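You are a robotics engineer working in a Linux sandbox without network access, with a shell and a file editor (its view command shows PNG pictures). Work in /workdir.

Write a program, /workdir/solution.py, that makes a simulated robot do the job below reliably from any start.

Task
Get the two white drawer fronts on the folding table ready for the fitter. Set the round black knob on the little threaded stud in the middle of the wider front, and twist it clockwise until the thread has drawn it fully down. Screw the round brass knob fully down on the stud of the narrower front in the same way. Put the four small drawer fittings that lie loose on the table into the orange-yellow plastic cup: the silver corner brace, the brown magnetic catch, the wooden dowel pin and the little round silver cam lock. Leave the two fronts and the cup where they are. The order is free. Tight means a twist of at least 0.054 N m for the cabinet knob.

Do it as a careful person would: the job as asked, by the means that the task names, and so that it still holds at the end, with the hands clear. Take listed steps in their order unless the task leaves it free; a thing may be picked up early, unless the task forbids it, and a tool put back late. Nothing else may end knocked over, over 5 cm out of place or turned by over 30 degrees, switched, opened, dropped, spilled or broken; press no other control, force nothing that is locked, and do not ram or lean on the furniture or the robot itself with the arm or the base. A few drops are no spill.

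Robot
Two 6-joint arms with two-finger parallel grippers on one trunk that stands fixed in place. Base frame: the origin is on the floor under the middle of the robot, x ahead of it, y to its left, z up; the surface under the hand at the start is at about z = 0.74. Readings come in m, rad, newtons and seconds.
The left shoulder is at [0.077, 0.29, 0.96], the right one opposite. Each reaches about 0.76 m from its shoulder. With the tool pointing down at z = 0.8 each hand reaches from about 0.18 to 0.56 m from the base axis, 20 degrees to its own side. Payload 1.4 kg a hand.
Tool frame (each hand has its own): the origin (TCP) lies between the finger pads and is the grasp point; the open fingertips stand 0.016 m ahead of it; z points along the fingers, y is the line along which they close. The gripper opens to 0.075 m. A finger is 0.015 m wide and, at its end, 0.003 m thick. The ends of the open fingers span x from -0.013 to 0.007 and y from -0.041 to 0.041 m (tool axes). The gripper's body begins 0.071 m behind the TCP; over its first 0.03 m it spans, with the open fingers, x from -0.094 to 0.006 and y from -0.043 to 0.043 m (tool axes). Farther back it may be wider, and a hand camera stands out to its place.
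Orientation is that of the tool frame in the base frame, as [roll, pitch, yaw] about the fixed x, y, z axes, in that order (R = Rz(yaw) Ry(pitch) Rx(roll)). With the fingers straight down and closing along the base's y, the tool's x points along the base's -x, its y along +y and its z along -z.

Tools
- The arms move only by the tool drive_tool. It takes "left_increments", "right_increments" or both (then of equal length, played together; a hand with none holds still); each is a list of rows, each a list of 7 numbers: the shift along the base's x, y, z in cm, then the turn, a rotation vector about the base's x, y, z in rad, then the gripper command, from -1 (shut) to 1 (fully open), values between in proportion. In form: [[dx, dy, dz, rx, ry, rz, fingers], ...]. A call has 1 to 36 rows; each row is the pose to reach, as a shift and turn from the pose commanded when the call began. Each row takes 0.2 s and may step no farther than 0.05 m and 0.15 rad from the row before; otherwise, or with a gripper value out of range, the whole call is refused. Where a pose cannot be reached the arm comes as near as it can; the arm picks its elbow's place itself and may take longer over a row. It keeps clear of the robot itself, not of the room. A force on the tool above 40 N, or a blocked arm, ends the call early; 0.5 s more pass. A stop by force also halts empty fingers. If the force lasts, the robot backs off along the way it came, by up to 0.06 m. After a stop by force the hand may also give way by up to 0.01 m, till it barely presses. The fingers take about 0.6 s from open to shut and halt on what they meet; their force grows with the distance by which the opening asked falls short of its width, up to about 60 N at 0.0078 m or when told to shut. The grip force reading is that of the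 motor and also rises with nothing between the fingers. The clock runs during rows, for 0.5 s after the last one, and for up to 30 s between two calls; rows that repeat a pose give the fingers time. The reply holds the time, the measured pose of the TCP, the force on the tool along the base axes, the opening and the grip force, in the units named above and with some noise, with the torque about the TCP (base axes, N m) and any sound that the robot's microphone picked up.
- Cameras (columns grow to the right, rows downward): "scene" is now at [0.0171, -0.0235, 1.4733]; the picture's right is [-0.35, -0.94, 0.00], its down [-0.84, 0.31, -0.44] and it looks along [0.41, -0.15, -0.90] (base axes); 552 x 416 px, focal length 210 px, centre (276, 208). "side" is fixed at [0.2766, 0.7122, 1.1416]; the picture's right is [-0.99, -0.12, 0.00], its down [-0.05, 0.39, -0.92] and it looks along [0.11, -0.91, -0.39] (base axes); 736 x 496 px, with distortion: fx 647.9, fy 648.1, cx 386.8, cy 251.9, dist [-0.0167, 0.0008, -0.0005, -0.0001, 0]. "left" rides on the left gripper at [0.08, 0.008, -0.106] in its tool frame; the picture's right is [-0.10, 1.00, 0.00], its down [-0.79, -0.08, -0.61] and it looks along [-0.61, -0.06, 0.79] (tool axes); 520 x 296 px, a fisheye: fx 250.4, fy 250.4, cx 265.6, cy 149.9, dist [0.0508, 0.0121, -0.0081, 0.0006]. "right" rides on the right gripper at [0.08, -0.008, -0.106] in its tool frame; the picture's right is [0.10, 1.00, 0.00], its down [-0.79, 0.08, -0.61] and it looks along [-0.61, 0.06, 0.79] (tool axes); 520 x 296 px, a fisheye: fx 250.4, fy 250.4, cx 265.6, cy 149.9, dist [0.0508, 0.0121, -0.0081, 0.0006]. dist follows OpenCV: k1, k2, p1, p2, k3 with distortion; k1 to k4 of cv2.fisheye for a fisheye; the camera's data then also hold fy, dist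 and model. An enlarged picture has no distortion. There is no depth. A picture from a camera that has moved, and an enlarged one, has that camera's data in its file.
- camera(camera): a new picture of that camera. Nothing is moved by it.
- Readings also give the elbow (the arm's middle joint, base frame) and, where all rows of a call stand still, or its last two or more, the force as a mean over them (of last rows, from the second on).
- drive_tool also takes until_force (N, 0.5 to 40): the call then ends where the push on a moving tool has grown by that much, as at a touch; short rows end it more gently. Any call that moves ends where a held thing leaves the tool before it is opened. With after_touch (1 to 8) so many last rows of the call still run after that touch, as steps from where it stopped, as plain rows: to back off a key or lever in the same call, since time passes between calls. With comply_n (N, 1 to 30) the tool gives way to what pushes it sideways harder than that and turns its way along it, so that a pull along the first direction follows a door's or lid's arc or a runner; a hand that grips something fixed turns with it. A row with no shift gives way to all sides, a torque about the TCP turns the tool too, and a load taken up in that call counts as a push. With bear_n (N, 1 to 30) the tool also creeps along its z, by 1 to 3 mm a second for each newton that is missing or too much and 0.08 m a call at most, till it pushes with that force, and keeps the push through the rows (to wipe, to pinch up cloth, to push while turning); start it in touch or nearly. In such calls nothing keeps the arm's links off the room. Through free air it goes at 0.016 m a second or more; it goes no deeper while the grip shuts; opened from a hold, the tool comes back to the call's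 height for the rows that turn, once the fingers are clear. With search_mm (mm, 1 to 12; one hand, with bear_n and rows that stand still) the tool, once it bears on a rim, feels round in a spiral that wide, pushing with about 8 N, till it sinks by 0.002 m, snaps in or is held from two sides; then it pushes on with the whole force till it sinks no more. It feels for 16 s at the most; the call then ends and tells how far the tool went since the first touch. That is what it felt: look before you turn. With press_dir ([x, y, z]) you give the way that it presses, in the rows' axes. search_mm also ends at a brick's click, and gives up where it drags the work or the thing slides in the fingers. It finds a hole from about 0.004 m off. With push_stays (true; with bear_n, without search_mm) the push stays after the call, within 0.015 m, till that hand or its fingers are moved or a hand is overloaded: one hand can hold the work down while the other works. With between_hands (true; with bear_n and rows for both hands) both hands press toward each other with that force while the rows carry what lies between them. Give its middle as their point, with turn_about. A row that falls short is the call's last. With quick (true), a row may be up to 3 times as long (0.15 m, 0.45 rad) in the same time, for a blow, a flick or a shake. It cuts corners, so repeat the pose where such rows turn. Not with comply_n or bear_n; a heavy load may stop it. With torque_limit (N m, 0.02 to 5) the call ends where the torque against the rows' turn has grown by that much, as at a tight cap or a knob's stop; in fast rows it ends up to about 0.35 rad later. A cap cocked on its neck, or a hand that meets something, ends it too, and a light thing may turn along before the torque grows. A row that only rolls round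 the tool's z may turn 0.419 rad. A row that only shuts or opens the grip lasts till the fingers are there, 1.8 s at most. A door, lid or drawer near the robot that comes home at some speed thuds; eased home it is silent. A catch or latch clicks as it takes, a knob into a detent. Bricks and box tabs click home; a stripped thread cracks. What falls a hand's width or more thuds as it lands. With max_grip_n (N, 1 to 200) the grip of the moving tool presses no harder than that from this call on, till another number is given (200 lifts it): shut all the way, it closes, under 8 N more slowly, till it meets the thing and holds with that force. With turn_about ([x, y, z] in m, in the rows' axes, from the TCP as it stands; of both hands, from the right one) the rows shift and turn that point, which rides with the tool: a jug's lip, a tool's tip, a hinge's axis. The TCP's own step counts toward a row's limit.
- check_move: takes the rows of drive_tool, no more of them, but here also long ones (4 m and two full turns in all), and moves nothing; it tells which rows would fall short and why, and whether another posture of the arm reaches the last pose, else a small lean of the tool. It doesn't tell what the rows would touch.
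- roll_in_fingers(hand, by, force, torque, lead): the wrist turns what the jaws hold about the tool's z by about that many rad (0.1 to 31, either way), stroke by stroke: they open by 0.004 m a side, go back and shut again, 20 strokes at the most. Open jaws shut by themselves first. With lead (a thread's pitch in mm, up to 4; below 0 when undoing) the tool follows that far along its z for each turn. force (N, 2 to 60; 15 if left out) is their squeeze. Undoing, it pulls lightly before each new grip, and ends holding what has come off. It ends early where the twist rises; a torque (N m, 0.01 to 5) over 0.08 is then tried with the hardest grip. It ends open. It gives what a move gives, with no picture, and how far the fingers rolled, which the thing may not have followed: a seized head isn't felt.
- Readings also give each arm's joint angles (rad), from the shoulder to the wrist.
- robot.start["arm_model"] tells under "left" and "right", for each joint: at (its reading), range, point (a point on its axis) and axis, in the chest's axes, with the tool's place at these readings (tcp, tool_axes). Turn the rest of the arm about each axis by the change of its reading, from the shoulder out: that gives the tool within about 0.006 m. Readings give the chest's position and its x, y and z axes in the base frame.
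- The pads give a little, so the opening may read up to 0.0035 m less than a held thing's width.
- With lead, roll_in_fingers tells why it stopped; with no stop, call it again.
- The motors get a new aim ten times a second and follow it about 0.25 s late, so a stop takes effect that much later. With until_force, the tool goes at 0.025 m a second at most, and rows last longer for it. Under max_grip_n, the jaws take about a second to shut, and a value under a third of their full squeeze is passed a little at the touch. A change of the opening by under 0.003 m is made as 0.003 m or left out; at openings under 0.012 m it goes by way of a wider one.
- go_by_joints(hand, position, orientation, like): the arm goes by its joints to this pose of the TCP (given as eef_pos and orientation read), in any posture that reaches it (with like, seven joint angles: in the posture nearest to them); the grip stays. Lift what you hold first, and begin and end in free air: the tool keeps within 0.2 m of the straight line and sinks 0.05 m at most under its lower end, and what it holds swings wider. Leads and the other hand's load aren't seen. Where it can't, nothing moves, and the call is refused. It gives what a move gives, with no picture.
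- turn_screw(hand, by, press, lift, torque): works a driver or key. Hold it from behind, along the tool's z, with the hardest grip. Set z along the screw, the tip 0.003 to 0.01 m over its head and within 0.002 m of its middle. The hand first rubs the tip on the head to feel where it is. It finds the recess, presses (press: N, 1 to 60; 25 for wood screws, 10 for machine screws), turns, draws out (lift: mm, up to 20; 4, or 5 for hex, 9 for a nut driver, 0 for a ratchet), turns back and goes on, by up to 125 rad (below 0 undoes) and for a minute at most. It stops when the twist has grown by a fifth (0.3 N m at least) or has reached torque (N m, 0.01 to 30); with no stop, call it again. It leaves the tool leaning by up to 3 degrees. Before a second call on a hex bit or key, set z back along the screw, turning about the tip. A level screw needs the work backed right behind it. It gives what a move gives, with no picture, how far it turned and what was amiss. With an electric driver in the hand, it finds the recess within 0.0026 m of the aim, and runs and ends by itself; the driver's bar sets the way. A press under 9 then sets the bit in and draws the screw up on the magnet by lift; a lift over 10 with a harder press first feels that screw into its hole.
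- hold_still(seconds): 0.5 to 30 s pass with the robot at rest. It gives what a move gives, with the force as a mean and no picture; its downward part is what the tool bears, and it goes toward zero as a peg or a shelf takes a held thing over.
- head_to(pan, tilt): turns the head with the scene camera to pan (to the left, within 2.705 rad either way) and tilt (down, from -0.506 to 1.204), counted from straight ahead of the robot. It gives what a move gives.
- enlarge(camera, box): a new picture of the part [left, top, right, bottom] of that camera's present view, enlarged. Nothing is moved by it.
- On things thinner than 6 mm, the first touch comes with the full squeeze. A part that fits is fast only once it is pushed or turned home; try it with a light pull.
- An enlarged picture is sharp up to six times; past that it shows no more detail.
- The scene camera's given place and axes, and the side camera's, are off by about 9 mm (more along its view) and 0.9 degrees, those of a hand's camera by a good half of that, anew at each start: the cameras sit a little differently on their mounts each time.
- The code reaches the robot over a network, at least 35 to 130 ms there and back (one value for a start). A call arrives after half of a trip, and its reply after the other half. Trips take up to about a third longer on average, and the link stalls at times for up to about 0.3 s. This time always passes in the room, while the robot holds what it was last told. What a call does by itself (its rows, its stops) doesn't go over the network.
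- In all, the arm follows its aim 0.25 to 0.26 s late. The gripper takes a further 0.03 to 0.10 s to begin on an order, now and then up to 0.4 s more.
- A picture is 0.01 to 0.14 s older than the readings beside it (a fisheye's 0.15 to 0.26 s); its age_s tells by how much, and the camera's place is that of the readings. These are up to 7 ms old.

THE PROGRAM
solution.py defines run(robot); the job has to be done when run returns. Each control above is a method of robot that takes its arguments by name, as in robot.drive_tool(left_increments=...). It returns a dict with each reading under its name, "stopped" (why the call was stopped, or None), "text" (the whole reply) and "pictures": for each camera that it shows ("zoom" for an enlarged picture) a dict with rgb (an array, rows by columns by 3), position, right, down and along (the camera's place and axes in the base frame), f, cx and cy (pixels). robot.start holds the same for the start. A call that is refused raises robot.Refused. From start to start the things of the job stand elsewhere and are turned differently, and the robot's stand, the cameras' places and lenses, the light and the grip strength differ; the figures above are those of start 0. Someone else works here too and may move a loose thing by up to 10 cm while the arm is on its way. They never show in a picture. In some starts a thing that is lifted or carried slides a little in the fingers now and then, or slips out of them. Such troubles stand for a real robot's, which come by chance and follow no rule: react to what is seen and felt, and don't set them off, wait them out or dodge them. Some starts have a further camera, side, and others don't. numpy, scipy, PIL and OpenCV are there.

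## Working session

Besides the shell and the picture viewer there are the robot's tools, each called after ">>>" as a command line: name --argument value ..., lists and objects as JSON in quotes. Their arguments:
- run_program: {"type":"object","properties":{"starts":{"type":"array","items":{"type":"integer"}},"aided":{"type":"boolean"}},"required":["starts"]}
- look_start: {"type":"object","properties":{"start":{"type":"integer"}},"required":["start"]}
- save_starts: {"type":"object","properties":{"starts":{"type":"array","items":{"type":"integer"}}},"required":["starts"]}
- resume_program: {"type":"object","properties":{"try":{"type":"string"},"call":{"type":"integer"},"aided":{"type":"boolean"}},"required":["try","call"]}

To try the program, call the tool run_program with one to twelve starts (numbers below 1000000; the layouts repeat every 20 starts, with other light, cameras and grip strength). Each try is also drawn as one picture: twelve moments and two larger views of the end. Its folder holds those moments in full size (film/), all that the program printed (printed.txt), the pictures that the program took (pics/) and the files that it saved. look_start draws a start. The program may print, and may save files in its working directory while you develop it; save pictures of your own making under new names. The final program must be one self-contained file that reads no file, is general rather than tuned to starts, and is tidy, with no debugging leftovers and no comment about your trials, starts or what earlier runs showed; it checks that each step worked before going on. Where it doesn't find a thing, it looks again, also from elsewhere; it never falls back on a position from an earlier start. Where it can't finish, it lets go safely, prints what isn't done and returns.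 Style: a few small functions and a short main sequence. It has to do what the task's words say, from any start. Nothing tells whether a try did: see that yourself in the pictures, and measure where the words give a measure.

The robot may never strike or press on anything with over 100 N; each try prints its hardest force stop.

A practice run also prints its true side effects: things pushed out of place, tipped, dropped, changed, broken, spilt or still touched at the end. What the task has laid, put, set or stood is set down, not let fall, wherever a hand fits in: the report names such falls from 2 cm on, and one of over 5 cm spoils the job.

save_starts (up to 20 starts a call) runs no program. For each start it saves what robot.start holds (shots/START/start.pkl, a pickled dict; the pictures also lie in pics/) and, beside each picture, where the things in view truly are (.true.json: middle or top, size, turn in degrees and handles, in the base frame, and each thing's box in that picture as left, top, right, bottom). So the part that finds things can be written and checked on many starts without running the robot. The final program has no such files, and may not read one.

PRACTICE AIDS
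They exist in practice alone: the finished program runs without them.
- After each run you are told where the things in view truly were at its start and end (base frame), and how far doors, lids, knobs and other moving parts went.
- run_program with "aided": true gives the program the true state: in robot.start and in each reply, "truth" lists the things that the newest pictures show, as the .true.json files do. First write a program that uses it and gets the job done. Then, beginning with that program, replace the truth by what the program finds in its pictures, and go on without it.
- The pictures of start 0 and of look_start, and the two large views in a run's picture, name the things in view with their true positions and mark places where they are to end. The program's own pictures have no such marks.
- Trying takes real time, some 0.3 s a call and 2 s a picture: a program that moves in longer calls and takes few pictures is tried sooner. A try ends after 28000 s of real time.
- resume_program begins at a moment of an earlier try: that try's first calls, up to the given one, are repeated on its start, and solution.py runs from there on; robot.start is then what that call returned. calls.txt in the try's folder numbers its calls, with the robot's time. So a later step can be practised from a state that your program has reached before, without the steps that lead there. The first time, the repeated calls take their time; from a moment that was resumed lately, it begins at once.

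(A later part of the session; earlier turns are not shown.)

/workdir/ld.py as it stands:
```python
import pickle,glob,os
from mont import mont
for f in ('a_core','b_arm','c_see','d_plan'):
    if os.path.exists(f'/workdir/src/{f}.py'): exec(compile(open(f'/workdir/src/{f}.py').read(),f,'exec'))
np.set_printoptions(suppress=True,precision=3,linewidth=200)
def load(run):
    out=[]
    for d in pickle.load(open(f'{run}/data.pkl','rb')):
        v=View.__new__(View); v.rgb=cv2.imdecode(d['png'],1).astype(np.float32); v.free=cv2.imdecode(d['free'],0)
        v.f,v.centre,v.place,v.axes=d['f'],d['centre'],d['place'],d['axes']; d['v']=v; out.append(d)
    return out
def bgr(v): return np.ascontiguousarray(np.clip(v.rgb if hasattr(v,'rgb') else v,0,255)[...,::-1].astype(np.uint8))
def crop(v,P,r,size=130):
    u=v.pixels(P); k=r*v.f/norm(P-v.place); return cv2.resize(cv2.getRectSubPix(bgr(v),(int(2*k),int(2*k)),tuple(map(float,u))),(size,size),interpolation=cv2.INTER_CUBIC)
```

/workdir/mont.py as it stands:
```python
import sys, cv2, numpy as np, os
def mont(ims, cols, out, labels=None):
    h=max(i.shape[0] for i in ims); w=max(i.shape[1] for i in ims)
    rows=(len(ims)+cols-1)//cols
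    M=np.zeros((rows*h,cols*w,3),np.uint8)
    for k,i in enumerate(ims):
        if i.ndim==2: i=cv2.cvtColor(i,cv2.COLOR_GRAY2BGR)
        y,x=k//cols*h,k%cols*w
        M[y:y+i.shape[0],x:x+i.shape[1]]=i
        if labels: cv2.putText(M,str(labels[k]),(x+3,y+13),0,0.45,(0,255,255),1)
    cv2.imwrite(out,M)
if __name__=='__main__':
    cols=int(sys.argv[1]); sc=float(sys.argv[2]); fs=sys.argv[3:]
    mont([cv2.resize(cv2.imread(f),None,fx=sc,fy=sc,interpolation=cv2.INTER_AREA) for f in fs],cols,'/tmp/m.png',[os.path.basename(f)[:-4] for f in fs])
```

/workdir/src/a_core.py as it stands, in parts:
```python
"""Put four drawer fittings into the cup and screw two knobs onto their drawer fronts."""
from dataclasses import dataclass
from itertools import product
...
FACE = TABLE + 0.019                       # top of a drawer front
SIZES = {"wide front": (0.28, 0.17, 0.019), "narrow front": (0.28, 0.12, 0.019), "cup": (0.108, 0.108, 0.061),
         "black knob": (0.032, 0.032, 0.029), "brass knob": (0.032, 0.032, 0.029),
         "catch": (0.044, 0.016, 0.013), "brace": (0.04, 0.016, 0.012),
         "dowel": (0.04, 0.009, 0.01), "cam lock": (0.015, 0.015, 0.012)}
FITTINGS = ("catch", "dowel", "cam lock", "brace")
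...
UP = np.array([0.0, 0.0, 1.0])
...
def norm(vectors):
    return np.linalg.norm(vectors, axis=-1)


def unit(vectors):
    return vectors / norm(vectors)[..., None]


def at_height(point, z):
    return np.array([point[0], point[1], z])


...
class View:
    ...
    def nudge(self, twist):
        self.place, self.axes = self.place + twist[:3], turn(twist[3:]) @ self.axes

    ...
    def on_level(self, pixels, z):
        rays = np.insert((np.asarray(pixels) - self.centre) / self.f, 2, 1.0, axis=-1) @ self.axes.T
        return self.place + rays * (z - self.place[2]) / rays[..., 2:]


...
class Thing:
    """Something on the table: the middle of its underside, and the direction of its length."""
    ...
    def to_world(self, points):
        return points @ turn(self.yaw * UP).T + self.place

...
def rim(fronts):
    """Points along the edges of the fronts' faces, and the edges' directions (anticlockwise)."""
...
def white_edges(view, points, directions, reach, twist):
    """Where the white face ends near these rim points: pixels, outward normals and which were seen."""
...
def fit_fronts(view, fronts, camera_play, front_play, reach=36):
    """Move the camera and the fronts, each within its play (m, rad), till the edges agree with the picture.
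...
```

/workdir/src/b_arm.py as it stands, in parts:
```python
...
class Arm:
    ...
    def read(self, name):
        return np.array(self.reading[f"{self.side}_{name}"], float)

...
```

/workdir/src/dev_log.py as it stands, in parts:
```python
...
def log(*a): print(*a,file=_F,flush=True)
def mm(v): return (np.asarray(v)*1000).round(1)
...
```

View /tmp/m.png

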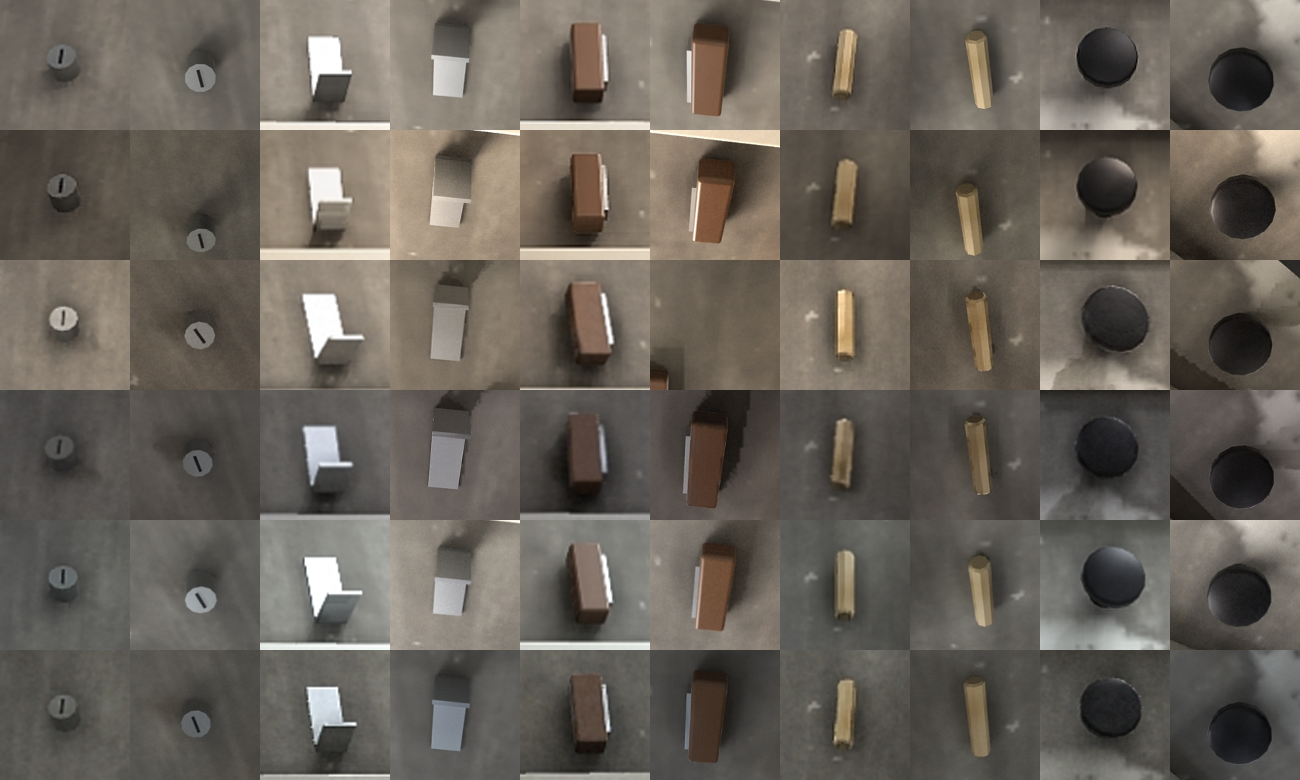

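View /tmp/m1.png

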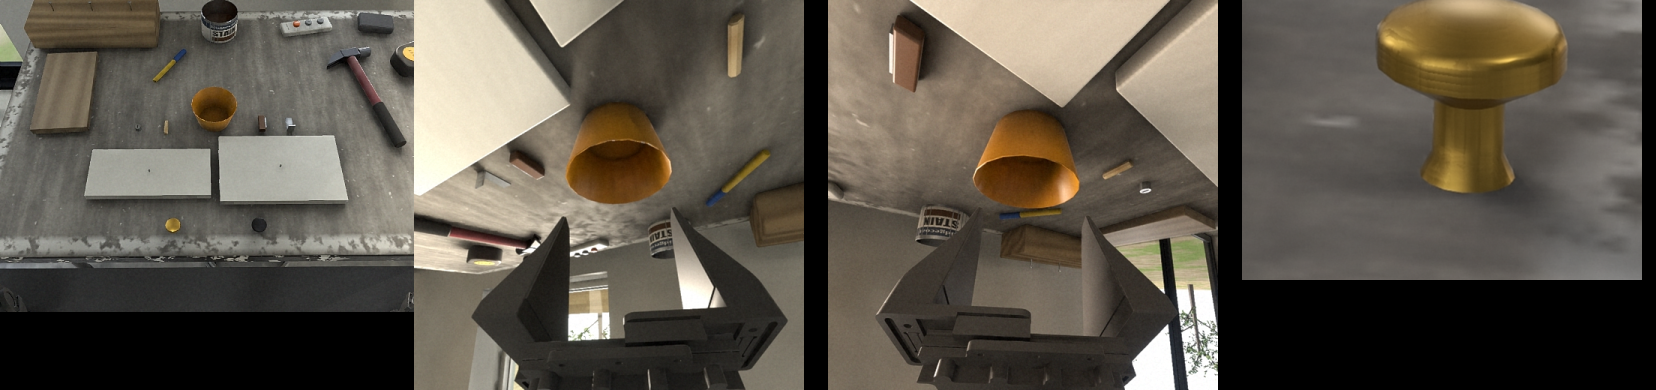

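```bash
cd /workdir
cat > src/c_see.py <<'E'
# ---------------------------------------------------------------- finding things by their outlines

def block(xs, ys, zs):
    return np.array(list(product(xs, ys, zs))) / 1000


def lathe(*profile):
    """Points of a round body from (radius, height) pairs in mm."""
    angles = np.linspace(0, 2 * np.pi, 32, endpoint=False)
    return np.array([(r * np.cos(a), r * np.sin(a), z) for r, z in profile for a in angles]) / 1000


# Convex pieces, from the lowest to the highest.
SHAPES = {"catch": [block((-22, 22), (-6.5, 6.5), (0, 13))],
          "dowel": [lathe((4.7, -20), (4.7, 20))[:, ::-1] + 0.005 * UP],
          "brace": [block((-20, 20), (-8, 8), (0, 2)), block((-20, -18), (-8, 8), (0, 25))],
          "cam lock": [lathe((7.5, 12)), block((-5, 5), (-0.9, 0.9), (12,))],
          "black knob": [lathe((8, 0), (6, 5)), lathe((12, 18.5), (15.8, 21), (15.8, 25.5), (12, 28))],
          "cup": [lathe((38, 0), (54, 61)), lathe((54, 61))],
          "stud": [lathe((1.9, 0), (1.9, 8.5))]}
SHAPES["brass knob"] = SHAPES["black knob"]
# Ranges of brightness, red over green and green over blue, as logarithms against the surroundings.
TINTS = {"catch": ((-1.2, 0.7), (0.17, 0.8), (0.0, 0.6)), "dowel": ((-0.3, 1.3), (0.03, 0.3), (0.17, 0.8)),
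         "brace": ((-0.7, 2.0), (-0.2, 0.08), (-0.3, 0.1)), "cam lock": ((-0.8, 1.2), (-0.2, 0.08), (-0.3, 0.1)),
         "black knob": ((-3.0, -0.2), (-0.3, 0.15), (-0.4, 0.15)), "brass knob": ((-1.0, 1.5), (0.0, 0.6), (0.5, 3.0)),
         "cup": ((-1.5, 1.0), (0.2, 1.2), (0.5, 3.0)), "stud": ((-2.0, 0.2), (-0.3, 0.3), (-0.3, 0.3))}


def close_up(view, point, half, scale):
    """The view turned to face a point, with so many pixels to each side and `scale` m to a pixel."""
    near = copy.copy(view)
    sight = unit(point - view.place)
    right = unit(np.cross(view.axes[:, 1], sight))
    near.axes = np.column_stack([right, np.cross(sight, right), sight])
    near.f, near.centre = norm(point - view.place) / scale, np.array([half, half], float)
    lenses = [np.array([[v.f, 0, v.centre[0]], [0, v.f, v.centre[1]], [0, 0, 1]]) for v in (near, view)]
    warp, size = lenses[0] @ near.axes.T @ view.axes @ np.linalg.inv(lenses[1]), (2 * half + 1,) * 2
    near.rgb = cv2.warpPerspective(view.rgb, warp, size, flags=cv2.INTER_CUBIC, borderMode=cv2.BORDER_REPLICATE)
    near.free = cv2.warpPerspective(view.free, warp, size, flags=cv2.INTER_NEAREST)
    return near


def log_colours(view, blur):
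    return cv2.GaussianBlur(np.log(np.maximum(view.rgb, 0) + 10), (0, 0), blur)


def edge_field(view):
    """Cosine and sine of twice the direction across each edge; short where there is no sharp edge."""
    logs = log_colours(view, 0.8)
    slopes = cv2.Sobel(logs, cv2.CV_32F, 1, 0) + 1j * cv2.Sobel(logs, cv2.CV_32F, 0, 1)
    power = (abs(slopes) ** 2).mean(2)
    field = (slopes ** 2).mean(2) / (power + 6 * np.median(power[view.free > 0]) + 0.012) * view.free
    return np.dstack([field.real, field.imag]).astype(np.float32)


def tint_fits(view, name, blur):
    logs = log_colours(view, blur)
    tints = np.dstack([logs.mean(2), logs[..., 0] - logs[..., 1], logs[..., 1] - logs[..., 2]])
    low, high = np.array(TINTS[name]).T + np.median(tints[view.free > 0], 0)
    return ((tints > low) & (tints < high)).all(2) & (view.free > 0)


def outline(view, pieces):
    """Pixels a step apart on the visible outlines of convex pieces, with outward normals."""
    pixels, normals = np.empty((0, 2)), np.empty((0, 2))
    for piece in pieces:
        hull = cv2.convexHull(view.pixels(piece).astype(np.float32))[:, 0].astype(float)
        sides = np.roll(hull, -1, 0) - hull
        outward = unit(sides[:, ::-1] * [1, -1])
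        shown = (((pixels[:, None] - hull) * outward).sum(2) > 0.7).any(1)
        ends = np.cumsum(norm(sides))
        steps = np.arange(0, ends[-1] - 1e-6)
        k = np.searchsorted(ends, steps)
        pixels = np.vstack([pixels[shown], hull[k] + unit(sides[k]) * (steps - ends[k] + norm(sides[k]))[:, None]])
        normals = np.vstack([normals[shown], outward[k]])
    return pixels, normals


def match(view, thing, reach, yaws):
    """The best (score, thing) within reach of a thing's place, over these yaws."""
    middle = thing.place + thing.size * UP * 0.6
    scale = max(norm(middle - view.place) / view.f * 0.75, 0.0006, thing.size[0] / 100)
    span, half = int(reach / scale) + 1, int(norm(thing.size) * 0.62 / scale) + 3
    near, best = close_up(view, middle, half + span, scale), (0.0, thing)
    if near.free.mean() < 0.1:
        return best
    allowed = tint_fits(near, thing.name, 0.002 / scale)[half:-half, half:-half]
    if not allowed.any():
        return best
    field = edge_field(near)
    for yaw in yaws:
        trial = replace(thing, yaw=yaw)
        pixels, normals = outline(near, [trial.to_world(piece) for piece in SHAPES[thing.name]])
        pattern, doubled = np.zeros((2 * half + 1, 2 * half + 1, 2), np.float32), (normals @ [1, 1j]) ** 2
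        columns, rows = np.clip(np.rint(pixels).astype(int) - span, 0, 2 * half).T
        np.add.at(pattern, (rows, columns), np.column_stack([doubled.real, doubled.imag]) / len(pixels))
        _, score, _, at = cv2.minMaxLoc(cv2.matchTemplate(field, pattern, cv2.TM_CCORR) * allowed)
        if score > best[0]:
            best = score, replace(trial, place=thing.place + near.on_level(np.add(at, half), middle[2]) - middle)
    return best


def candidates(views, name, spots, reach):
    """(score, thing) for the best matches around these spots, best first."""
    yaws = {"brace": np.radians(np.arange(0, 360, 12))}.get(name, np.radians(np.arange(0, 180, 12)))
    yaws = yaws if name in FITTINGS else [0.0]
    found = []
    for spot in spots:
        view = min(views, key=lambda v: abs(v.pixels(spot) / v.rgb.shape[1::-1] - 0.5).max())
        score, thing = match(view, Thing(name, spot), reach, yaws)
        if score > 0.25:
            view = min(views, key=lambda v: abs(v.pixels(thing.place) / v.rgb.shape[1::-1] - 0.5).max())
            score, thing = match(view, thing, 0.005, yaws)
            found.append(match(view, thing, 0.003, thing.yaw + np.radians([-6, -3, 0, 3, 6])))
    return sorted(found, key=lambda pair: -pair[0])


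def grid(middle, step, counts):
    offsets = product(*(np.arange(count) - (count - 1) / 2 for count in counts), [0])
    return middle + step * np.array(list(offsets))


E
sed -i 's/^from dataclasses import dataclass/import copy\nfrom dataclasses import dataclass, replace/; s/"cam lock": (0.015, 0.015, 0.012)}/"cam lock": (0.015, 0.015, 0.012), "stud": (0.004, 0.004, 0.0085)}/; s/"brace": (0.04, 0.016, 0.012)/"brace": (0.04, 0.016, 0.025)/' src/a_core.py
cat > t_det.py <<'E'
from ld import *
import time,sys
R={}
for run in sorted(glob.glob('runs/006*')):
    D=load(run); W={n:Thing(n,*p) for n,p in D[0]['W'].items()}
    tw,_,_=fit_fronts(D[0]['v'],[W['wide front'],W['narrow front']],(0.02,0.03),(1e-4,1e-4),24)
    vs=[d['v'] for d in D[1:5]]
    for v in vs: v.nudge(tw)
    mid=(W['wide front'].place+W['narrow front'].place)/2
    for n in ('cam lock','brace','catch','dowel','black knob','brass knob','cup'):
        t=time.time(); s=''
        for tag,c in [('S',candidates(vs,n,grid(mid+[0.05,0,0],0.09,(7,10)),0.05))]+[('H',candidates([d['v']],n,grid(W[n].place,0.03,(3,3)),0.02)) for d in D if d['tag']==n]:
            tr=[x for x in c if norm(x[1].place-W[n].place)<0.017]; fa=[x for x in c if norm(x[1].place-W[n].place)>=0.017]
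            s+=f" {tag} "+(f"{tr[0][0]:.2f} ({','.join(str(int(x)) for x in ((tr[0][1].place-W[n].place)*1000).round()[:2])},{np.degrees(tr[0][1].yaw):.0f})" if tr else 'none')+(f" f{fa[0][0]:.2f}@{fa[0][1].place[0]-W['cup'].place[0]+.56:.2f},{fa[0][1].place[1]-W['cup'].place[1]-.01:.2f}" if fa else '')
        R.setdefault(n,[]).append(s+f' {time.time()-t:.0f}s')
for n in R: print(n); print('\n'.join(R[n]))
E
python3 t_det.py
```

```text
cam lock
 S 0.77 (2,2,0) f0.48@0.51,-0.13 H 0.89 (5,1,-6) 8s
 S 0.83 (3,2,3) f0.46@0.51,-0.20 H none f0.83@0.56,0.18 5s
 S 0.86 (2,1,3) f0.39@0.34,0.01 H 0.90 (5,0,0) f0.31@0.54,0.12 7s
 S 0.79 (2,2,-3) f0.45@0.51,-0.20 H 0.89 (3,0,-3) 6s
 S 0.84 (2,1,3) f0.39@0.24,0.29 H 0.90 (6,0,-6) f0.36@0.54,0.12 6s
 S 0.80 (3,1,3) f0.47@0.80,-0.44 H 0.86 (3,-1,0) 5s
brace
 S 0.67 (3,-2,0) f0.56@0.34,-0.04 H 0.60 (1,-2,0) f0.45@0.56,-0.20 16s
 S 0.61 (3,-2,0) f0.54@0.33,-0.04 H 0.56 (4,-3,0) f0.37@0.52,-0.21 17s
 S 0.75 (2,-3,0) f0.45@0.55,-0.14 H 0.61 (4,-3,0) f0.31@0.51,-0.18 15s
 S 0.70 (2,-1,0) f0.51@0.36,0.02 H 0.69 (2,-4,0) f0.38@0.51,-0.21 19s
 S 0.69 (2,-3,0) f0.45@0.33,-0.04 H 0.59 (6,-2,0) f0.52@0.56,-0.20 15s
 S 0.66 (2,-3,0) f0.49@0.34,-0.04 H 0.68 (5,-3,0) f0.44@0.56,-0.20 13s
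catch
 S 0.73 (2,-1,3) f0.13@0.53,-0.01 H 0.73 (7,-3,0) 2s
 S 0.69 (3,-1,3) f0.25@0.60,0.05 H 0.69 (9,0,-3) f0.60@0.56,-0.13 2s
 S 0.00 (4,4,156) f0.00@0.53,-0.03 H none f0.53@0.59,-0.16 2s
 S 0.54 (-2,0,0) f0.23@0.59,0.04 H 0.50 (6,-3,-3) 3s
 S 0.28 (5,4,156) f0.13@0.66,-0.41 H 0.76 (4,0,0) 2s
 S 0.42 (-4,-3,0) f0.24@0.59,0.04 H 0.64 (4,-4,0) 2s
dowel
 S 0.84 (3,1,0) f0.50@0.71,0.14 H 0.84 (8,1,0) 2s
 S 0.80 (3,1,0) f0.51@0.60,0.04 H none f0.75@0.55,0.11 1s
 S 0.79 (2,0,0) f0.56@0.71,0.14 H 0.71 (7,1,0) 2s
 S 0.80 (2,1,0) f0.50@0.75,0.11 H 0.75 (4,1,0) 3s
 S 0.86 (2,0,0) f0.48@0.75,0.11 H 0.83 (11,3,0) 2s
 S 0.74 (3,1,0) f0.38@0.57,0.03 H 0.83 (5,1,0) 2s
black knob
 S 0.87 (-2,0,0) f0.22@0.51,-0.20 H 0.95 (-1,3,0) H 0.90 (0,2,3) 2s
 S 0.85 (-2,0,6) f0.26@0.19,0.24 H 0.86 (-2,3,3) H 0.85 (-1,2,3) 2s
 S 0.79 (-1,-1,3) f0.32@0.52,-0.12 H 0.88 (2,4,0) H 0.79 (2,5,6) 2s
 S 0.75 (-1,1,-3) f0.29@0.30,-0.27 H 0.93 (1,6,-3) H 0.79 (3,6,-6) 3s
 S 0.83 (-1,-1,-3) f0.28@0.19,0.31 H 0.85 (-2,1,3) H 0.79 (-2,0,-6) 2s
 S 0.78 (-1,-1,-3) f0.31@0.78,-0.44 H 0.86 (1,4,3) H 0.78 (3,5,0) 2s
brass knob
 S 0.84 (-2,1,0) f0.00@0.53,-0.02 H 0.89 (-1,-3,0) H 0.85 (-2,-1,3) 1s
 S 0.80 (-2,0,0) f0.24@0.52,0.00 H 0.85 (-5,-1,-3) H 0.81 (-4,1,-6) 1s
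 S 0.83 (-1,-1,-6) f0.00@0.55,-0.03 H 0.83 (-1,-5,3) H 0.79 (0,-5,-6) 1s
 S 0.82 (-1,2,3) f0.00@0.57,-0.04 H 0.85 (-1,-4,-3) H 0.78 (0,-3,-3) 2s
 S 0.82 (-1,0,3) f0.00@0.52,-0.02 H 0.86 (0,-4,3) H 0.82 (2,-3,0) 1s
 S 0.80 (-2,0,3) f0.00@0.57,0.02 H 0.87 (-4,-3,0) H 0.78 (-2,-3,0) 1s
cup
 S 0.84 (1,0,6) H 0.67 (9,-5,3) f0.43@0.57,-0.02 H 0.66 (10,9,6) f0.30@0.58,0.00 2s
 S 0.83 (2,0,3) H 0.54 (13,-8,3) f0.53@0.58,-0.02 H 0.57 (14,9,6) f0.36@0.58,-0.01 3s
 S 0.79 (1,-1,3) H 0.58 (9,-8,3) H 0.61 (5,5,3) f0.27@0.54,-0.05 2s
 S 0.72 (1,2,-3) H 0.55 (9,-10,3) H 0.51 (3,3,3) 3s
 S 0.80 (1,0,-3) H 0.43 (12,-7,-6) f0.55@0.58,-0.02 H 0.61 (7,4,0) f0.29@0.54,-0.03 2s
 S 0.77 (2,-1,-6) H 0.60 (9,-9,3) H 0.65 (6,4,-3) 2s
```

```bash
cd /workdir; python3 - <<'E'
s=open('src/c_see.py').read()
a=s.index('def tint_fits'); b=s.index('def outline')
s=s[:a]+'''def tints(logs):
    return np.dstack([logs.mean(2), logs[..., 0] - logs[..., 1], logs[..., 1] - logs[..., 2]])


def tint_fits(near, view, name, blur):
    """Where a close-up has a thing's colour, measured against the usual colour of the whole view."""
    usual = np.median(tints(np.log(view.rgb[::8, ::8] + 10))[view.free[::8, ::8] > 0], 0)
    low, high = np.array(TINTS[name]).T + usual
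    seen = tints(log_colours(near, blur))
    return ((seen > low) & (seen < high)).all(2) & (near.free > 0)


'''+s[b:]
s=s.replace("tint_fits(near, thing.name,","tint_fits(near, view, thing.name,")
open('src/c_see.py','w').write(s)
E
cat > t_dim.py <<'E'
from ld import *
from scipy.optimize import minimize
ims=[];BR=[];KN=[]
for run in sorted(glob.glob('runs/006*')):
    D=load(run); W={n:Thing(n,*p) for n,p in D[0]['W'].items()}; F=[W['wide front'],W['narrow front']]
    tw,_,_=fit_fronts(D[0]['v'],F,(0.02,0.03),(1e-4,1e-4),24)
    vs=[d['v'] for d in D[1:5]]
    for v in vs: v.nudge(tw)
    pick=lambda P:min(vs,key=lambda v:abs(v.pixels(P)-[276,208]).max())
    obs=[]
    for n in ('cam lock','dowel','black knob','brass knob','s0','s1'):
        t=W[n] if n in W else Thing('stud',at_height(F[int(n[1])].place,FACE)); v=pick(t.place); c=candidates([v],t.name,[t.place],0.01)
        if c: h=t.size*UP*.7; obs.append((v,t.place+h,v.pixels(c[0][1].place+h)))
    f=least_squares(lambda x:np.r_[np.concatenate([v.pixels(P,x)-u for v,P,u in obs]),x/.03],np.zeros(6),x_scale=.01)
    for v in vs: v.nudge(f.x)
    P,T=rim(F); G=np.full((4,len(P)),np.nan)
    for i,v in enumerate(vs):
        e,nn,ok=white_edges(v,P,T,5,np.zeros(6)); G[i,ok]=((v.on_level(e,FACE)-P)*np.cross(T,UP)).sum(1)[ok]
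    print(run[-7:],len(obs),f.x*1000,'res',abs(f.fun).max().round(1),'edges(right,... ) mm',(np.nanmedian(np.nanmean(G,0).reshape(8,40),1)*1000).round(1))
    for v in (pick(W['brace'].place),[d['v'] for d in D if d['tag']=='brace'][0]):
        t=candidates([v],'brace',[W['brace'].place],0.015)[0][1]; near=close_up(v,t.place+.01*UP,110,0.0003); im=bgr(near)
        for p in outline(near,[t.to_world(x) for x in SHAPES['brace']])[0][::4]: im[int(p[1]+.5),int(p[0]+.5)]=(0,0,255)
        ims.append(im)
    if len(ims)%4==0:
      for n in ('black knob','brass knob'):
        v=[d['v'] for d in D if d['tag']==n][1];t=candidates([v],n,[W[n].place],0.015)[0][1]; near=close_up(v,t.place+.02*UP,110,0.00022); im=bgr(near)
        for p in outline(near,[t.to_world(x) for x in SHAPES[n]])[0][::6]: im[int(p[1]+.5),int(p[0]+.5)]=(0,0,255)
        KN.append(im)
mont(ims[:6]+KN,6,'/tmp/m.png')
E
python3 t_dim.py 2>&1 | grep -v -i warn
```

```text
  print(run[-7:],len(obs),f.x*1000,'res',abs(f.fun).max().round(1),'edges(right,... ) mm',(np.nanmedian(np.nanmean(G,0).reshape(8,40),1)*1000).round(1))
  print(run[-7:],len(obs),f.x*1000,'res',abs(f.fun).max().round(1),'edges(right,... ) mm',(np.nanmedian(np.nanmean(G,0).reshape(8,40),1)*1000).round(1))
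_start1 6 [  6.934  12.59    0.472 -17.27    5.943   0.816] res 0.9 edges(right,... ) mm [ 2.7 -0.3 -2.6  1.6 -1.2 -2.3 -0.1  0.1]
start11 5 [  9.232   9.628   3.214 -13.808   9.555   1.03 ] res 0.8 edges(right,... ) mm [ 2.5 -0.5 -3.2  1.9 -1.2 -1.8 -0.3  0.5]
start16 5 [  3.824  16.052  -3.142 -20.975   3.053  -1.796] res 1.1 edges(right,... ) mm [ 2.4 -0.7 -1.3  nan -1.1 -0.8  0.4 -0.4]
_start3 5 [  4.359  12.442  -1.676 -19.48    2.993   1.76 ] res 1.3 edges(right,... ) mm [ 2.8  0.3 -2.2  2.2 -1.5 -1.9  0.8 -0.4]
_start4 5 [  0.653  17.559  -7.116 -24.511  -3.461   0.241] res 0.9 edges(right,... ) mm [ 4.5 -1.3 -3.3  4.5 -1.3 -1.6  0.4 -0.4]
_start9 6 [12.99   5.583  0.83  -5.989 14.412 -1.216] res 0.5 edges(right,... ) mm [-0.7  0.1 -1.1 -0.6 -1.1 -1.3 -0.8 -0.4]
```

View /tmp/m.png

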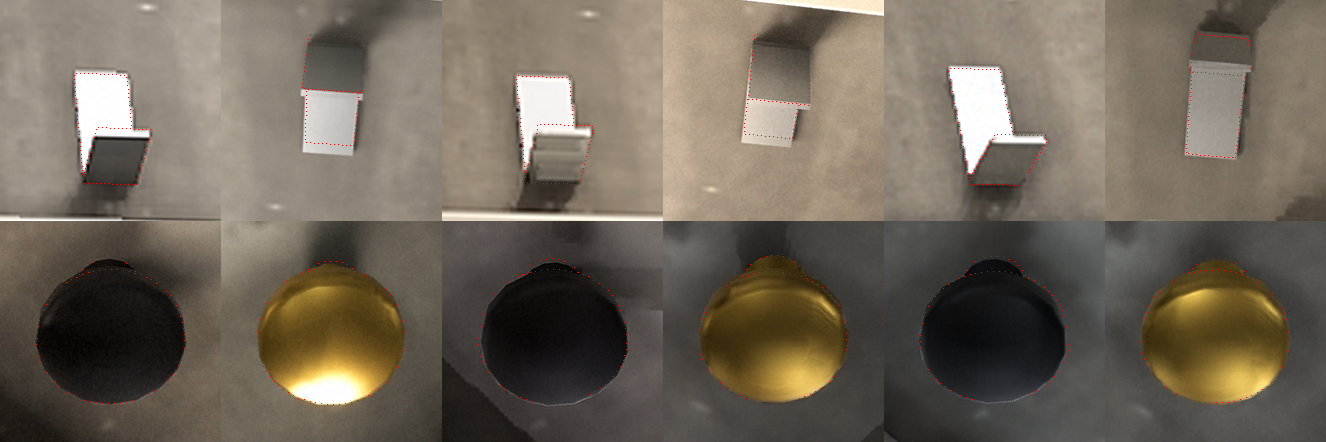

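```bash
cd /workdir; cat > t_dim2.py <<'E'
from ld import *
for run in sorted(glob.glob('runs/006*')):
    D=load(run); W={n:Thing(n,*p) for n,p in D[0]['W'].items()}; F=[W['wide front'],W['narrow front']]
    P,T=rim(F); N=np.cross(T,UP); s=run[-7:]
    tw,_,_=fit_fronts(D[0]['v'],F,(0.02,0.03),(1e-4,1e-4),24)
    for d in D[:5]: d['v'].nudge(tw)
    for vs in [[D[0]['v']],[d['v'] for d in D[1:5]]]+[[d['v']] for d in D if d['tag']=='calib'][::2]:
        E=[white_edges(v,P,T,4,np.zeros(6)) for v in vs]
        facing=((vs[0].place-P)*N).sum(1)>0
        def res(x): return np.r_[np.concatenate([((v.pixels(P+N*np.where(facing,x[6],x[7])[:,None],x[:6])-e)*n).sum(1)[ok] for v,(e,n,ok) in zip(vs,E)]),x/.03]
        f=least_squares(res,np.zeros(8),x_scale=.01,loss='cauchy',f_scale=.5)
        s+=f' | {f.x[6]*1000:.1f} {f.x[7]*1000:.1f} dz{f.x[2]*1000:.0f} r{np.median(abs(f.fun)):.2f}'
    print(s)
E
python3 t_dim2.py; python3 - <<'E'
from ld import *
ims=[]
for run in ('runs/006_start11','runs/006_start3','runs/006_start4'):
    D=load(run); W={n:Thing(n,*p) for n,p in D[0]['W'].items()}; F=[W['wide front'],W['narrow front']]
    v=[d['v'] for d in D if d['tag']=='calib'][0]; im=bgr(v); P,T=rim(F); e,n,ok=white_edges(v,P,T,4,np.zeros(6))
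    im=cv2.resize(im,None,fx=1,fy=1)
    for p in v.pixels(P)[ok]: cv2.circle(im,tuple(p.round().astype(int)),0,(0,0,255))
    ims.append(im[:400])
mont(ims,3,'/tmp/m.png')
E
```

```text
_start1 | -0.0 -1.1 dz-3 r0.11 | 0.2 -0.6 dz-3 r0.17 | -0.9 -1.4 dz-1 r0.09 | -1.3 -1.2 dz-0 r0.07 | -0.4 -0.6 dz-1 r0.04 | -0.8 -0.1 dz1 r0.09
start11 | -0.3 -0.9 dz-2 r0.05 | 0.3 -0.5 dz-5 r0.13 | -1.8 -0.5 dz3 r0.08 | -2.0 -0.4 dz3 r0.07 | 0.3 -1.2 dz-3 r0.06 | -1.3 0.3 dz1 r0.12
start16 | -1.0 -0.7 dz1 r0.08 | -0.8 -0.3 dz0 r0.11 | -0.6 -1.3 dz-2 r0.09 | -1.2 -0.8 dz-2 r0.09 | 0.2 -2.0 dz-3 r0.09 | -1.6 0.5 dz2 r0.08
_start3 | -0.8 -1.3 dz-2 r0.10 | -0.1 -1.7 dz-3 r0.20 | -0.6 -0.6 dz-0 r0.12 | -1.2 -0.9 dz0 r0.08 | -1.5 -0.8 dz-2 r0.07 | -1.6 -0.3 dz1 r0.11
_start4 | -1.4 -0.4 dz2 r0.09 | -1.1 -0.5 dz-0 r0.10 | -1.3 -1.1 dz-0 r0.07 | -1.5 -1.0 dz-1 r0.06 | 0.2 -0.5 dz-1 r0.06 | -1.3 1.0 dz2 r0.06
_start9 | -0.6 -0.6 dz-1 r0.11 | -0.7 0.3 dz1 r0.14 | -1.6 0.6 dz2 r0.09 | -1.4 -0.3 dz1 r0.07 | -1.2 -0.6 dz-1 r0.06 | -1.4 -0.4 dz0 r0.08
```

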